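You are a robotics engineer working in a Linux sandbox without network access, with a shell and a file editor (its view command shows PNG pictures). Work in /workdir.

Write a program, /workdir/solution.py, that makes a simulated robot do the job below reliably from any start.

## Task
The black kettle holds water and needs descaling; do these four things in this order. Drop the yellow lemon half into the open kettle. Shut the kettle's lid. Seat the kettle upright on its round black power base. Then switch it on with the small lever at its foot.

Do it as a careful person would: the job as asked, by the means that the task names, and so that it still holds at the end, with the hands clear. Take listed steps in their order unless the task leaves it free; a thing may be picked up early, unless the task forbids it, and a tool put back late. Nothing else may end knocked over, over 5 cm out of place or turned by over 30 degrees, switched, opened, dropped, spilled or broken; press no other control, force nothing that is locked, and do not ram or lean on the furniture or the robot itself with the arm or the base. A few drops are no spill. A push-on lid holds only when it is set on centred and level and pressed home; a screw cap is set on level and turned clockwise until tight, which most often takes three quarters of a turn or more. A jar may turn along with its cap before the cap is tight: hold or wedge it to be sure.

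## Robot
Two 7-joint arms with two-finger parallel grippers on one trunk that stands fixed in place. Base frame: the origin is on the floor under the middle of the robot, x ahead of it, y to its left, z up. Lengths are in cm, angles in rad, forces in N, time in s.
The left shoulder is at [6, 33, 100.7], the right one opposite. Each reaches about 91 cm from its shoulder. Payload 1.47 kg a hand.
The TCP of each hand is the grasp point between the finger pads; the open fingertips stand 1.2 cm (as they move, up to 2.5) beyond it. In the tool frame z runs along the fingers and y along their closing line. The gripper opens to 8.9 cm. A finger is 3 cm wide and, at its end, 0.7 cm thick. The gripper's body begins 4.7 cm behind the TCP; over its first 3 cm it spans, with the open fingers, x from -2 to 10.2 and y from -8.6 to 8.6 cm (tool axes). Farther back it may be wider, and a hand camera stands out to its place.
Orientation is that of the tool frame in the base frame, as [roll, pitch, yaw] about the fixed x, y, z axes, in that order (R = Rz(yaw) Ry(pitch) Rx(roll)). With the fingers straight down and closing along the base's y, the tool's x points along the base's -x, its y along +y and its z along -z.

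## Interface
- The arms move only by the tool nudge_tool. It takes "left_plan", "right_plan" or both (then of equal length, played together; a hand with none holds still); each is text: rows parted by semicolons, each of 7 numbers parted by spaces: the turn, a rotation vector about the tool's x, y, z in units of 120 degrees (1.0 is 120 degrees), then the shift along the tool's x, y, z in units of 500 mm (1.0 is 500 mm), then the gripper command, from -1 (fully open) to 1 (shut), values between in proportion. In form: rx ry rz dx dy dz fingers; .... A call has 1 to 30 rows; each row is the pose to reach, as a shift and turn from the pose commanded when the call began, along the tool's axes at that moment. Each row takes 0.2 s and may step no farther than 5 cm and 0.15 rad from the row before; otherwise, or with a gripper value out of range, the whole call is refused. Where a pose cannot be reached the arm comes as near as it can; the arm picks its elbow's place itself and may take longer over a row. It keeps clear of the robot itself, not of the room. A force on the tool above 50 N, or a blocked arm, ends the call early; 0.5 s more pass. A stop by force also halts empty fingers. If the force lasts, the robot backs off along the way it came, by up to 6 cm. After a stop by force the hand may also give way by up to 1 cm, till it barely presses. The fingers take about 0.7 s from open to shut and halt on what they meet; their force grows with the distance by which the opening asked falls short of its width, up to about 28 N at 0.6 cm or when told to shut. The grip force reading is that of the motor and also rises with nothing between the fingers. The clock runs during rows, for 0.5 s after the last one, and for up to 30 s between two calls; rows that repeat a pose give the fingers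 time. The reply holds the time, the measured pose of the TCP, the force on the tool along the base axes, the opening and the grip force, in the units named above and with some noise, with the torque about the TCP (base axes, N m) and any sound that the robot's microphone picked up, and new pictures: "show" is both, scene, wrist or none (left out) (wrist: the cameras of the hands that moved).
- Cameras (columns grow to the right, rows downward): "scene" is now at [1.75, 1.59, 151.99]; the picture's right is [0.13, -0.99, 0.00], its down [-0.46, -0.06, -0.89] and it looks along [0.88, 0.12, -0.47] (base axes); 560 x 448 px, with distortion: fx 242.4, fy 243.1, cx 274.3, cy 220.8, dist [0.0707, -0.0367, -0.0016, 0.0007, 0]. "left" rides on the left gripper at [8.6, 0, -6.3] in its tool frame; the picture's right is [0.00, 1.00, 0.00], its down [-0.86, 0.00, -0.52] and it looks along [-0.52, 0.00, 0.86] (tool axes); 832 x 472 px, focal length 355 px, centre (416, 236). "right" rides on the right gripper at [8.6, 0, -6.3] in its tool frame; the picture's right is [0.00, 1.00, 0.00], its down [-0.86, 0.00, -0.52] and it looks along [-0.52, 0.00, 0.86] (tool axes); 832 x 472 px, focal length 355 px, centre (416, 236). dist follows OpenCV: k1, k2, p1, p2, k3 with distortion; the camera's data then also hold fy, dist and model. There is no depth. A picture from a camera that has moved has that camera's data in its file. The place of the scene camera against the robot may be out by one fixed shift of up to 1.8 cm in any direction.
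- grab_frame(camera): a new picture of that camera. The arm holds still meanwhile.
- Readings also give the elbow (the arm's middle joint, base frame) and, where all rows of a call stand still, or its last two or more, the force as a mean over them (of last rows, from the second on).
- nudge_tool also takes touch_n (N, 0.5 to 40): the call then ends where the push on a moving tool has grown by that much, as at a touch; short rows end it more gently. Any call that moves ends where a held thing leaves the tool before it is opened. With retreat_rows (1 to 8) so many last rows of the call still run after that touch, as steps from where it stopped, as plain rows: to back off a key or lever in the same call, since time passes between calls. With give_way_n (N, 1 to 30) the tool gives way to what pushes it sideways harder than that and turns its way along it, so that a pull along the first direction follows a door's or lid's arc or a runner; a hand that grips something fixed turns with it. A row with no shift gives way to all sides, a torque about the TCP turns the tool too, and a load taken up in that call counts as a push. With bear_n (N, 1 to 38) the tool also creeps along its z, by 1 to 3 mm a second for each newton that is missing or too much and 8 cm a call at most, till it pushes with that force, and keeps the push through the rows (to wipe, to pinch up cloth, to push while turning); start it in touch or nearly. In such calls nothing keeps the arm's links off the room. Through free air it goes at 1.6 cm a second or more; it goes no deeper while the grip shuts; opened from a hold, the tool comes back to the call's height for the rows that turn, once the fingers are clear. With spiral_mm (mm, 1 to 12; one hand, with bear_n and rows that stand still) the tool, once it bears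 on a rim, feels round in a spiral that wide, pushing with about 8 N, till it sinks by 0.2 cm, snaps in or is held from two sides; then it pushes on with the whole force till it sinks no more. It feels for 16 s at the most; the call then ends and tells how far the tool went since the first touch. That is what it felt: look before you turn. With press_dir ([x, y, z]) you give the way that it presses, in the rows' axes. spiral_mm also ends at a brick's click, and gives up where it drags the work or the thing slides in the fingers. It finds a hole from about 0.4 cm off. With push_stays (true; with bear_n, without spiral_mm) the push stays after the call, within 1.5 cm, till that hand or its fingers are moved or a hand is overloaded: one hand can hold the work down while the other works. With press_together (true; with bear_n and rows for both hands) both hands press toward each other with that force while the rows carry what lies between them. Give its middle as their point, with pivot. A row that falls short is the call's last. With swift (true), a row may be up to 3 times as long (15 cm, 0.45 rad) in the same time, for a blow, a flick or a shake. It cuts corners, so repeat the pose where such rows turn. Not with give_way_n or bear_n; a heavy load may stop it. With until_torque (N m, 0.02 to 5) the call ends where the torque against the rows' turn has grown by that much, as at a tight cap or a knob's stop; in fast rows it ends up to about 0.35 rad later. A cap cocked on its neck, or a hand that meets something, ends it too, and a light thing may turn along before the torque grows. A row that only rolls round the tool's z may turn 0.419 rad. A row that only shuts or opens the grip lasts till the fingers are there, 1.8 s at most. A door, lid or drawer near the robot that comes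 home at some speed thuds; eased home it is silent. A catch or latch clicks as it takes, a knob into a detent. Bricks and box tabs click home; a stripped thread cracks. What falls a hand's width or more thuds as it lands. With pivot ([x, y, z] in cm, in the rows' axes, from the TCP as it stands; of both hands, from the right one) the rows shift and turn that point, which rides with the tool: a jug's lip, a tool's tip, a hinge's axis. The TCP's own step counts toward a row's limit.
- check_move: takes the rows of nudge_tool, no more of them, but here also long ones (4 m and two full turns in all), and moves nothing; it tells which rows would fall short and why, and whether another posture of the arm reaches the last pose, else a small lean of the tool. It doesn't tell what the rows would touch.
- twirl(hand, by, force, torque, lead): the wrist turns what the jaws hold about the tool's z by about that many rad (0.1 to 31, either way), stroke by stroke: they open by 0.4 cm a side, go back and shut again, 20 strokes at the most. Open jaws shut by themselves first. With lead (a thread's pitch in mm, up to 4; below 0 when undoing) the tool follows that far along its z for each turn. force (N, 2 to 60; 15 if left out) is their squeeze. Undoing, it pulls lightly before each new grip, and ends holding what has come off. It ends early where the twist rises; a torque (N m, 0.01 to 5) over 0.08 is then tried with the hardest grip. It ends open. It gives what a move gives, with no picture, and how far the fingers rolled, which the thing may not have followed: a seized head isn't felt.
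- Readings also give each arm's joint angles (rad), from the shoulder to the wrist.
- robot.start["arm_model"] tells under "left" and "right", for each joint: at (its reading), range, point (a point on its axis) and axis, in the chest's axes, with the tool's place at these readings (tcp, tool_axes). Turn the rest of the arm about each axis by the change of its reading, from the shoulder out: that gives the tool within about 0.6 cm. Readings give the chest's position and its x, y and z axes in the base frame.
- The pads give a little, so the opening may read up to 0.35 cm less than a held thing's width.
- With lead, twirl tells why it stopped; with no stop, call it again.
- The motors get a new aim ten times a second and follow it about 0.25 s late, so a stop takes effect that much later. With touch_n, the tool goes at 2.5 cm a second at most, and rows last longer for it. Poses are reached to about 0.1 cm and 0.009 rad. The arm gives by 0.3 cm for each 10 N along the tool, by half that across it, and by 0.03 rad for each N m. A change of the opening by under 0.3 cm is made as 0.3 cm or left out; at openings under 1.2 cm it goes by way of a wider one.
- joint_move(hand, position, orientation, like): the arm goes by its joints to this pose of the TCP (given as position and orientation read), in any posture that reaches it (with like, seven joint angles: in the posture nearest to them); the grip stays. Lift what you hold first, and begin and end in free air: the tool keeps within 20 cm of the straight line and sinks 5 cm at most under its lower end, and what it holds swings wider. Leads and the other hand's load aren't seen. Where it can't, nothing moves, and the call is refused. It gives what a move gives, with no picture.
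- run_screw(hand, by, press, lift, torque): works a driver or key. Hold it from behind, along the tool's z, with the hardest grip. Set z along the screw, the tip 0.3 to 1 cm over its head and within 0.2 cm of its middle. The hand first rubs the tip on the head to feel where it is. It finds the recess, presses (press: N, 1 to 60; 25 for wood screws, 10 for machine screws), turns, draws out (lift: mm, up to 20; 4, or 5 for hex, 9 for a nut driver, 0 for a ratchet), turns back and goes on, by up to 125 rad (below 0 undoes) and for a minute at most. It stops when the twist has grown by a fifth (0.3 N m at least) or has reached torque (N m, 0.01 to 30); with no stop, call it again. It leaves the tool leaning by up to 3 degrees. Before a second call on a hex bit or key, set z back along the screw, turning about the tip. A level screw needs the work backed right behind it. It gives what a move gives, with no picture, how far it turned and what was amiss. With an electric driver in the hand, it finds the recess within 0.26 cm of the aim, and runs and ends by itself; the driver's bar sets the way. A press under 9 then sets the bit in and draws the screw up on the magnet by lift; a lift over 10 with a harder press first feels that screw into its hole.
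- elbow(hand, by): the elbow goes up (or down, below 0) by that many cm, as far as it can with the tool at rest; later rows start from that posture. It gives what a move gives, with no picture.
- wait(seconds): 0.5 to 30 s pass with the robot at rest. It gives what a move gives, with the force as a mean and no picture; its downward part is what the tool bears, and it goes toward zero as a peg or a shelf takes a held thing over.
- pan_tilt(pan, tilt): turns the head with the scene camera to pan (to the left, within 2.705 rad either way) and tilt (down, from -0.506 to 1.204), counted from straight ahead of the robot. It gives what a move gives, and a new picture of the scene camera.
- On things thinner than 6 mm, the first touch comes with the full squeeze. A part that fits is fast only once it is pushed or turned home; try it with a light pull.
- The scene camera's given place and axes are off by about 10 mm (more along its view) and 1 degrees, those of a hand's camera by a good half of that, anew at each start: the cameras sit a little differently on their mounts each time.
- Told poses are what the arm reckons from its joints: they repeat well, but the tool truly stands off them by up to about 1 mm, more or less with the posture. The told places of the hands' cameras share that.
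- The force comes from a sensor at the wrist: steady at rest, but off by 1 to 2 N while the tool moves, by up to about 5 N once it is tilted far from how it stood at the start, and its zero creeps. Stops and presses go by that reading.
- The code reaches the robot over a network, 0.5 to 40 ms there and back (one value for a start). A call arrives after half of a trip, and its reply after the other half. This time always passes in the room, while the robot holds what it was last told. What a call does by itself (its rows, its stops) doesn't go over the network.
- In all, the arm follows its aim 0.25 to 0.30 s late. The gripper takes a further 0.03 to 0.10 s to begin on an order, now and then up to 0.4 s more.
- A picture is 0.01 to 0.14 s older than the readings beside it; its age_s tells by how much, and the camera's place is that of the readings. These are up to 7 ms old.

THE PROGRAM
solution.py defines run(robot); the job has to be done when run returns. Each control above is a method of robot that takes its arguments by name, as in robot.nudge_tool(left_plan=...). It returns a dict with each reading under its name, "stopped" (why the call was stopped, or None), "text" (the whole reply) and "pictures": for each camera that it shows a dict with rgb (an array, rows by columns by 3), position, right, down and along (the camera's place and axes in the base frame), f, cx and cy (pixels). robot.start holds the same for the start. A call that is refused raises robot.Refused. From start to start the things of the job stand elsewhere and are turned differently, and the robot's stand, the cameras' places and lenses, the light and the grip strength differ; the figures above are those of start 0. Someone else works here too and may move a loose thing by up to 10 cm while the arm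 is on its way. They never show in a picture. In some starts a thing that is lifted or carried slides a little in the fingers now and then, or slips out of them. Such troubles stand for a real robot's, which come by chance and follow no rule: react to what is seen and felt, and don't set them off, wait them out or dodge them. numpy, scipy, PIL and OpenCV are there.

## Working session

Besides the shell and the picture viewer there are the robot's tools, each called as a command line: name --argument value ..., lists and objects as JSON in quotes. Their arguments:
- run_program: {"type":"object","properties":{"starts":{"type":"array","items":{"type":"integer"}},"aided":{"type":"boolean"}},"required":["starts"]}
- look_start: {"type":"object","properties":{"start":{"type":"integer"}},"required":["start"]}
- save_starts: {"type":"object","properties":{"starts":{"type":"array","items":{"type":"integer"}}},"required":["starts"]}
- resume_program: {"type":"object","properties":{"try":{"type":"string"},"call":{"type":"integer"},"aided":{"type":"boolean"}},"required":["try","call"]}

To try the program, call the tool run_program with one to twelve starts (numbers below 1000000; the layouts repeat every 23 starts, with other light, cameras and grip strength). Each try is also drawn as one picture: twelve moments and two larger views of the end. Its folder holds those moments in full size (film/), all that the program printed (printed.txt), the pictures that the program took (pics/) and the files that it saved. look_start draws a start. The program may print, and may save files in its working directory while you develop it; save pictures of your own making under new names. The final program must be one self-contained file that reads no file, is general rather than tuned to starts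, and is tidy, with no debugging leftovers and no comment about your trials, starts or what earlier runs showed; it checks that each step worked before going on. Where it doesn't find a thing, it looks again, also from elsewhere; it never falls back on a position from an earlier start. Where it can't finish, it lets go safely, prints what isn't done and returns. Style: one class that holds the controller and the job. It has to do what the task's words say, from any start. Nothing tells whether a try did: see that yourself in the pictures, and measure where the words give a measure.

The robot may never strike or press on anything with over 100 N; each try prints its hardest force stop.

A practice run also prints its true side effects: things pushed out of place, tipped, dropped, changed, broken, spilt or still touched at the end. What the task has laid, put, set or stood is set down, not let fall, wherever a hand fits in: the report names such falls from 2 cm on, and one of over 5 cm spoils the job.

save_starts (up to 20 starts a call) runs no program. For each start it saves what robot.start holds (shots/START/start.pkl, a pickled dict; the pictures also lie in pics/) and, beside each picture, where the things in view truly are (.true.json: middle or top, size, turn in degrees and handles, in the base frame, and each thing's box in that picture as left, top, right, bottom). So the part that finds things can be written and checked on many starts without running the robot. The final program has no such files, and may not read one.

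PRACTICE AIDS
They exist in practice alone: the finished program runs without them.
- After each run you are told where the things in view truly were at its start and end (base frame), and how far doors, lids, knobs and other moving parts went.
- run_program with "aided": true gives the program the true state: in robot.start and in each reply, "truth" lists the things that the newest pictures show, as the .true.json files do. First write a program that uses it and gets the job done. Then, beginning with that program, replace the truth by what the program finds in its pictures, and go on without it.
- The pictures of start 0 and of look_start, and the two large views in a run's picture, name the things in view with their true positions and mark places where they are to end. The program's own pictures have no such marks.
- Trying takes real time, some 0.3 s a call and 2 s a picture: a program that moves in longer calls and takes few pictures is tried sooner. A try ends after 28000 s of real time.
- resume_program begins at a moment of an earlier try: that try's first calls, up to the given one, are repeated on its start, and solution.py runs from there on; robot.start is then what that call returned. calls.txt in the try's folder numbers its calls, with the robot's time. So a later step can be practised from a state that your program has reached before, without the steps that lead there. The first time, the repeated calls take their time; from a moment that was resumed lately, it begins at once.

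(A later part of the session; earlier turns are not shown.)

View /tmp/drop2.png

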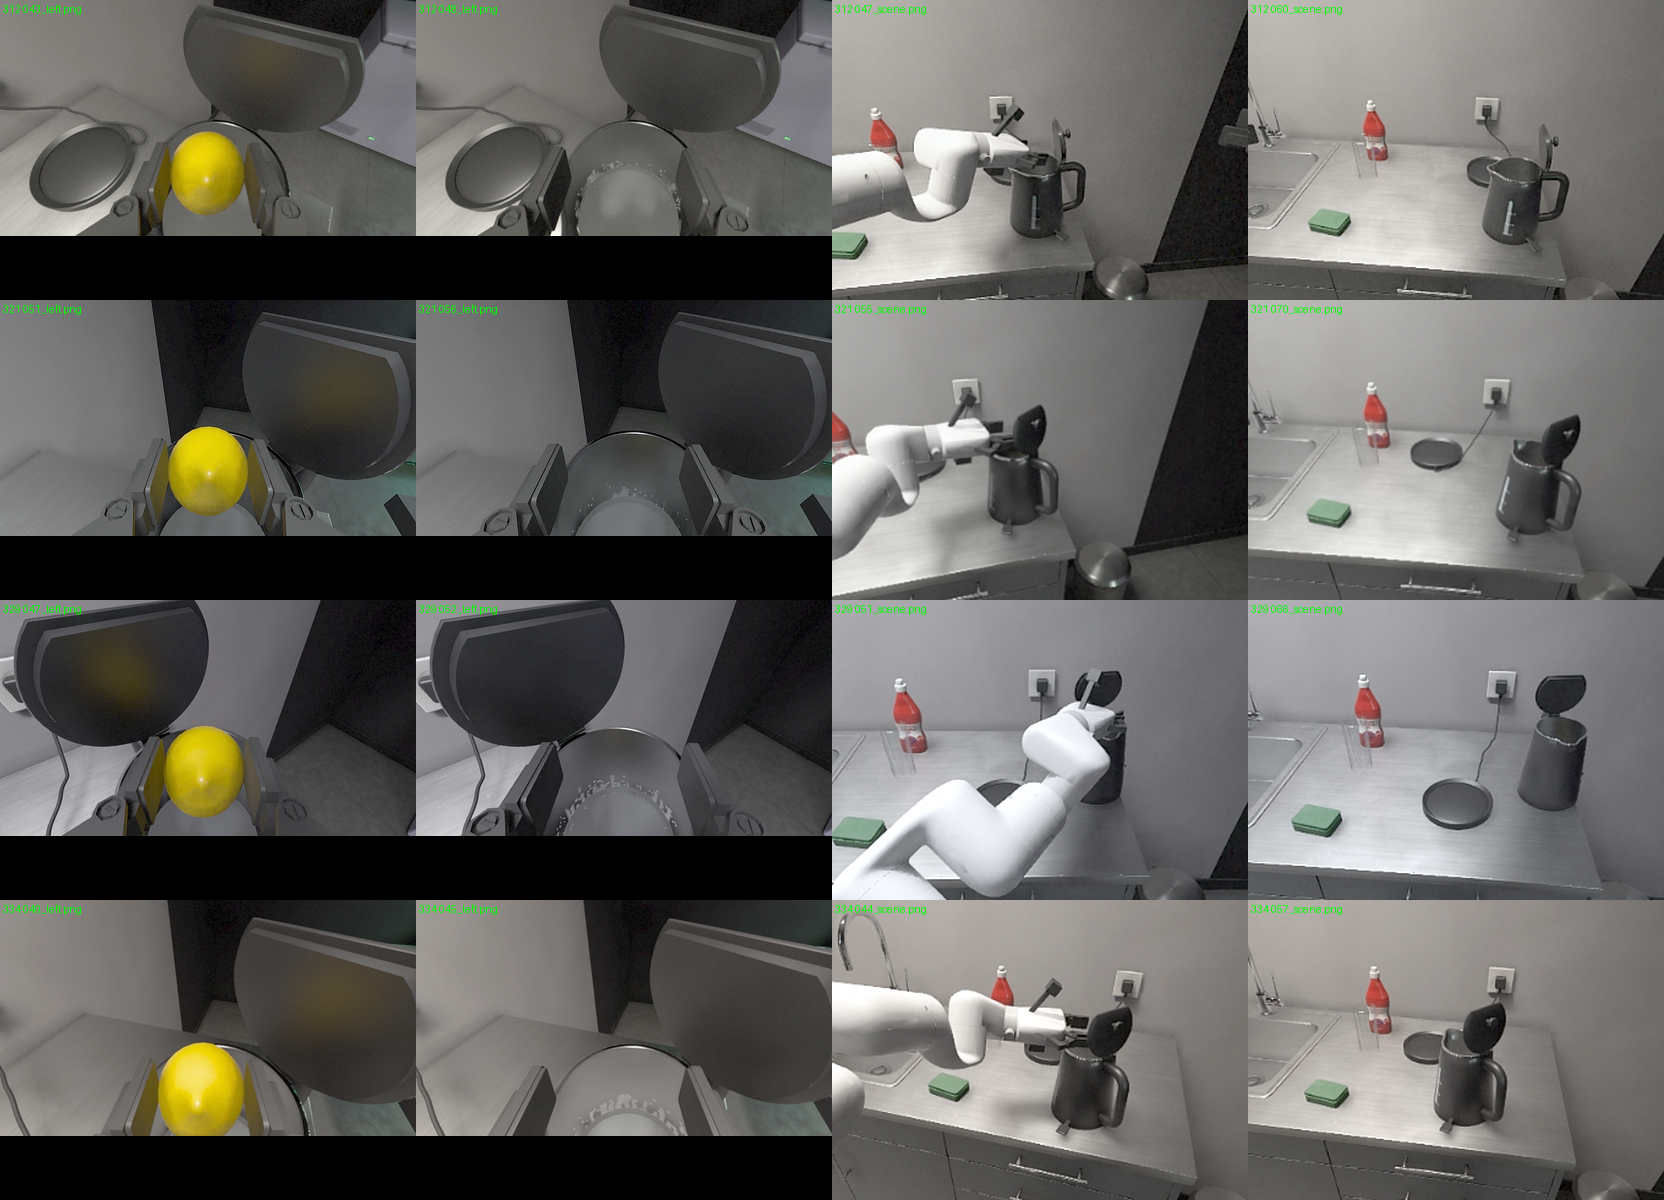

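View /workdir/runs/061_start320/film.png

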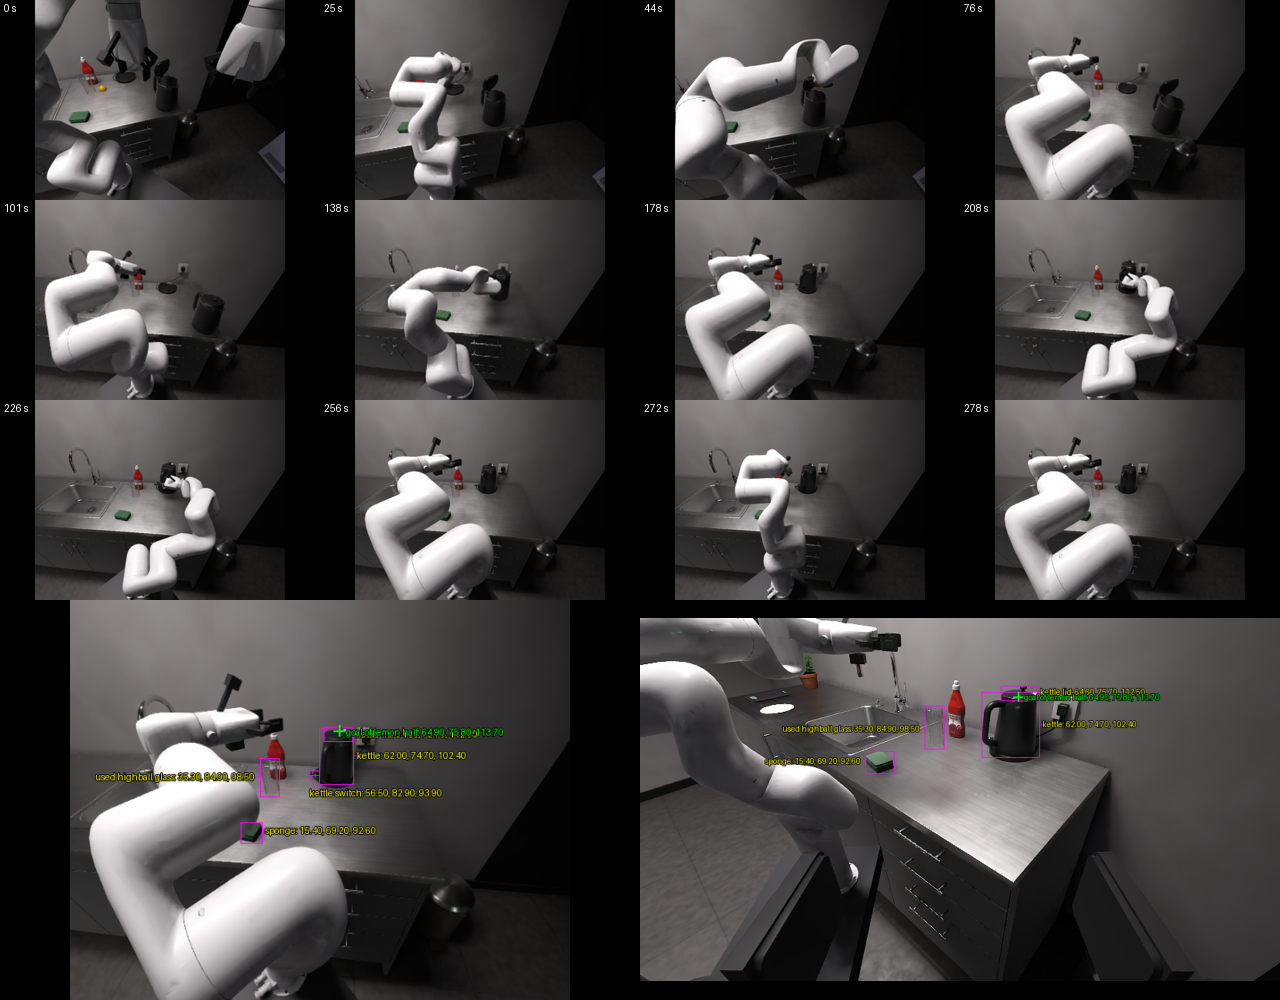

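View /workdir/runs/063_start332/film.png

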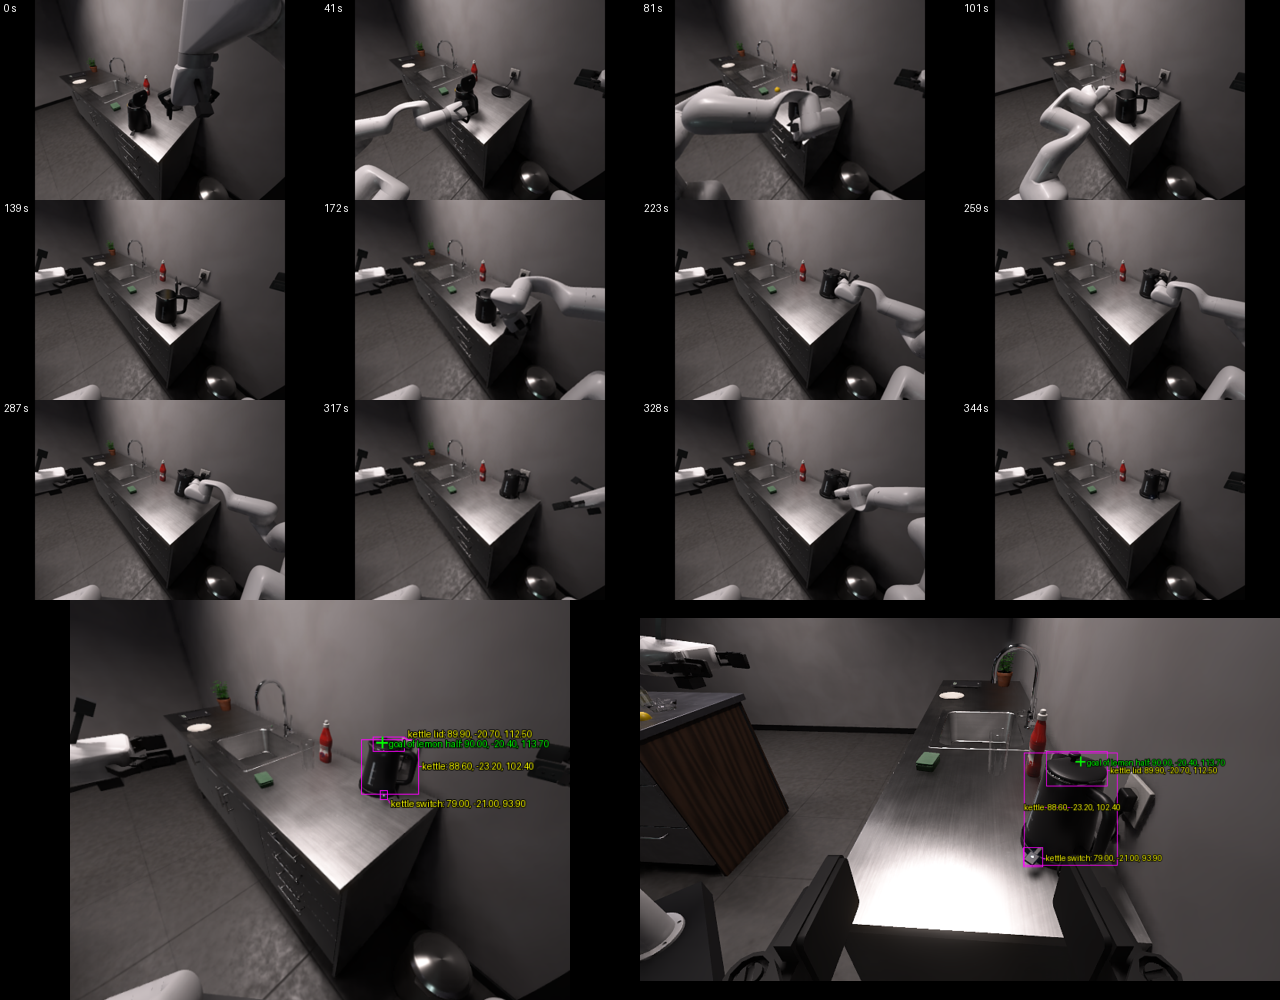

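```bash
cd /workdir && cmp solution.py runs/063_start335/solution.py && echo "same as last run"; grep -nE '^class |^import|^from' solution.py; grep -niE 'trial|start [0-9]|\brun [0-9]|debug|todo|truth|pickle|np\.(load|save)|imwrite|imread|[^_]open\(' solution.py; grep -n 'print(' solution.py; awk 'length>100' solution.py | wc -l
```

```text
same as last run
7:import math
8:from collections import namedtuple
9:from contextlib import suppress
10:from functools import partial
11:from itertools import product
13:import cv2
14:import numpy as np
15:from scipy import ndimage
16:from scipy.linalg import block_diag
17:from scipy.spatial.transform import Rotation
714:class Setback(Exception):
718:class Descaler:
1597:            print(f"Setback: {setback}.")
1608:                    print("Done.")
1611:                print(f"Next: {words}.")
1614:                print(f"Setback: {setback}.")
1616:        print("Not done:", "; ".join(words for words, _ in self.undone()))
0
```

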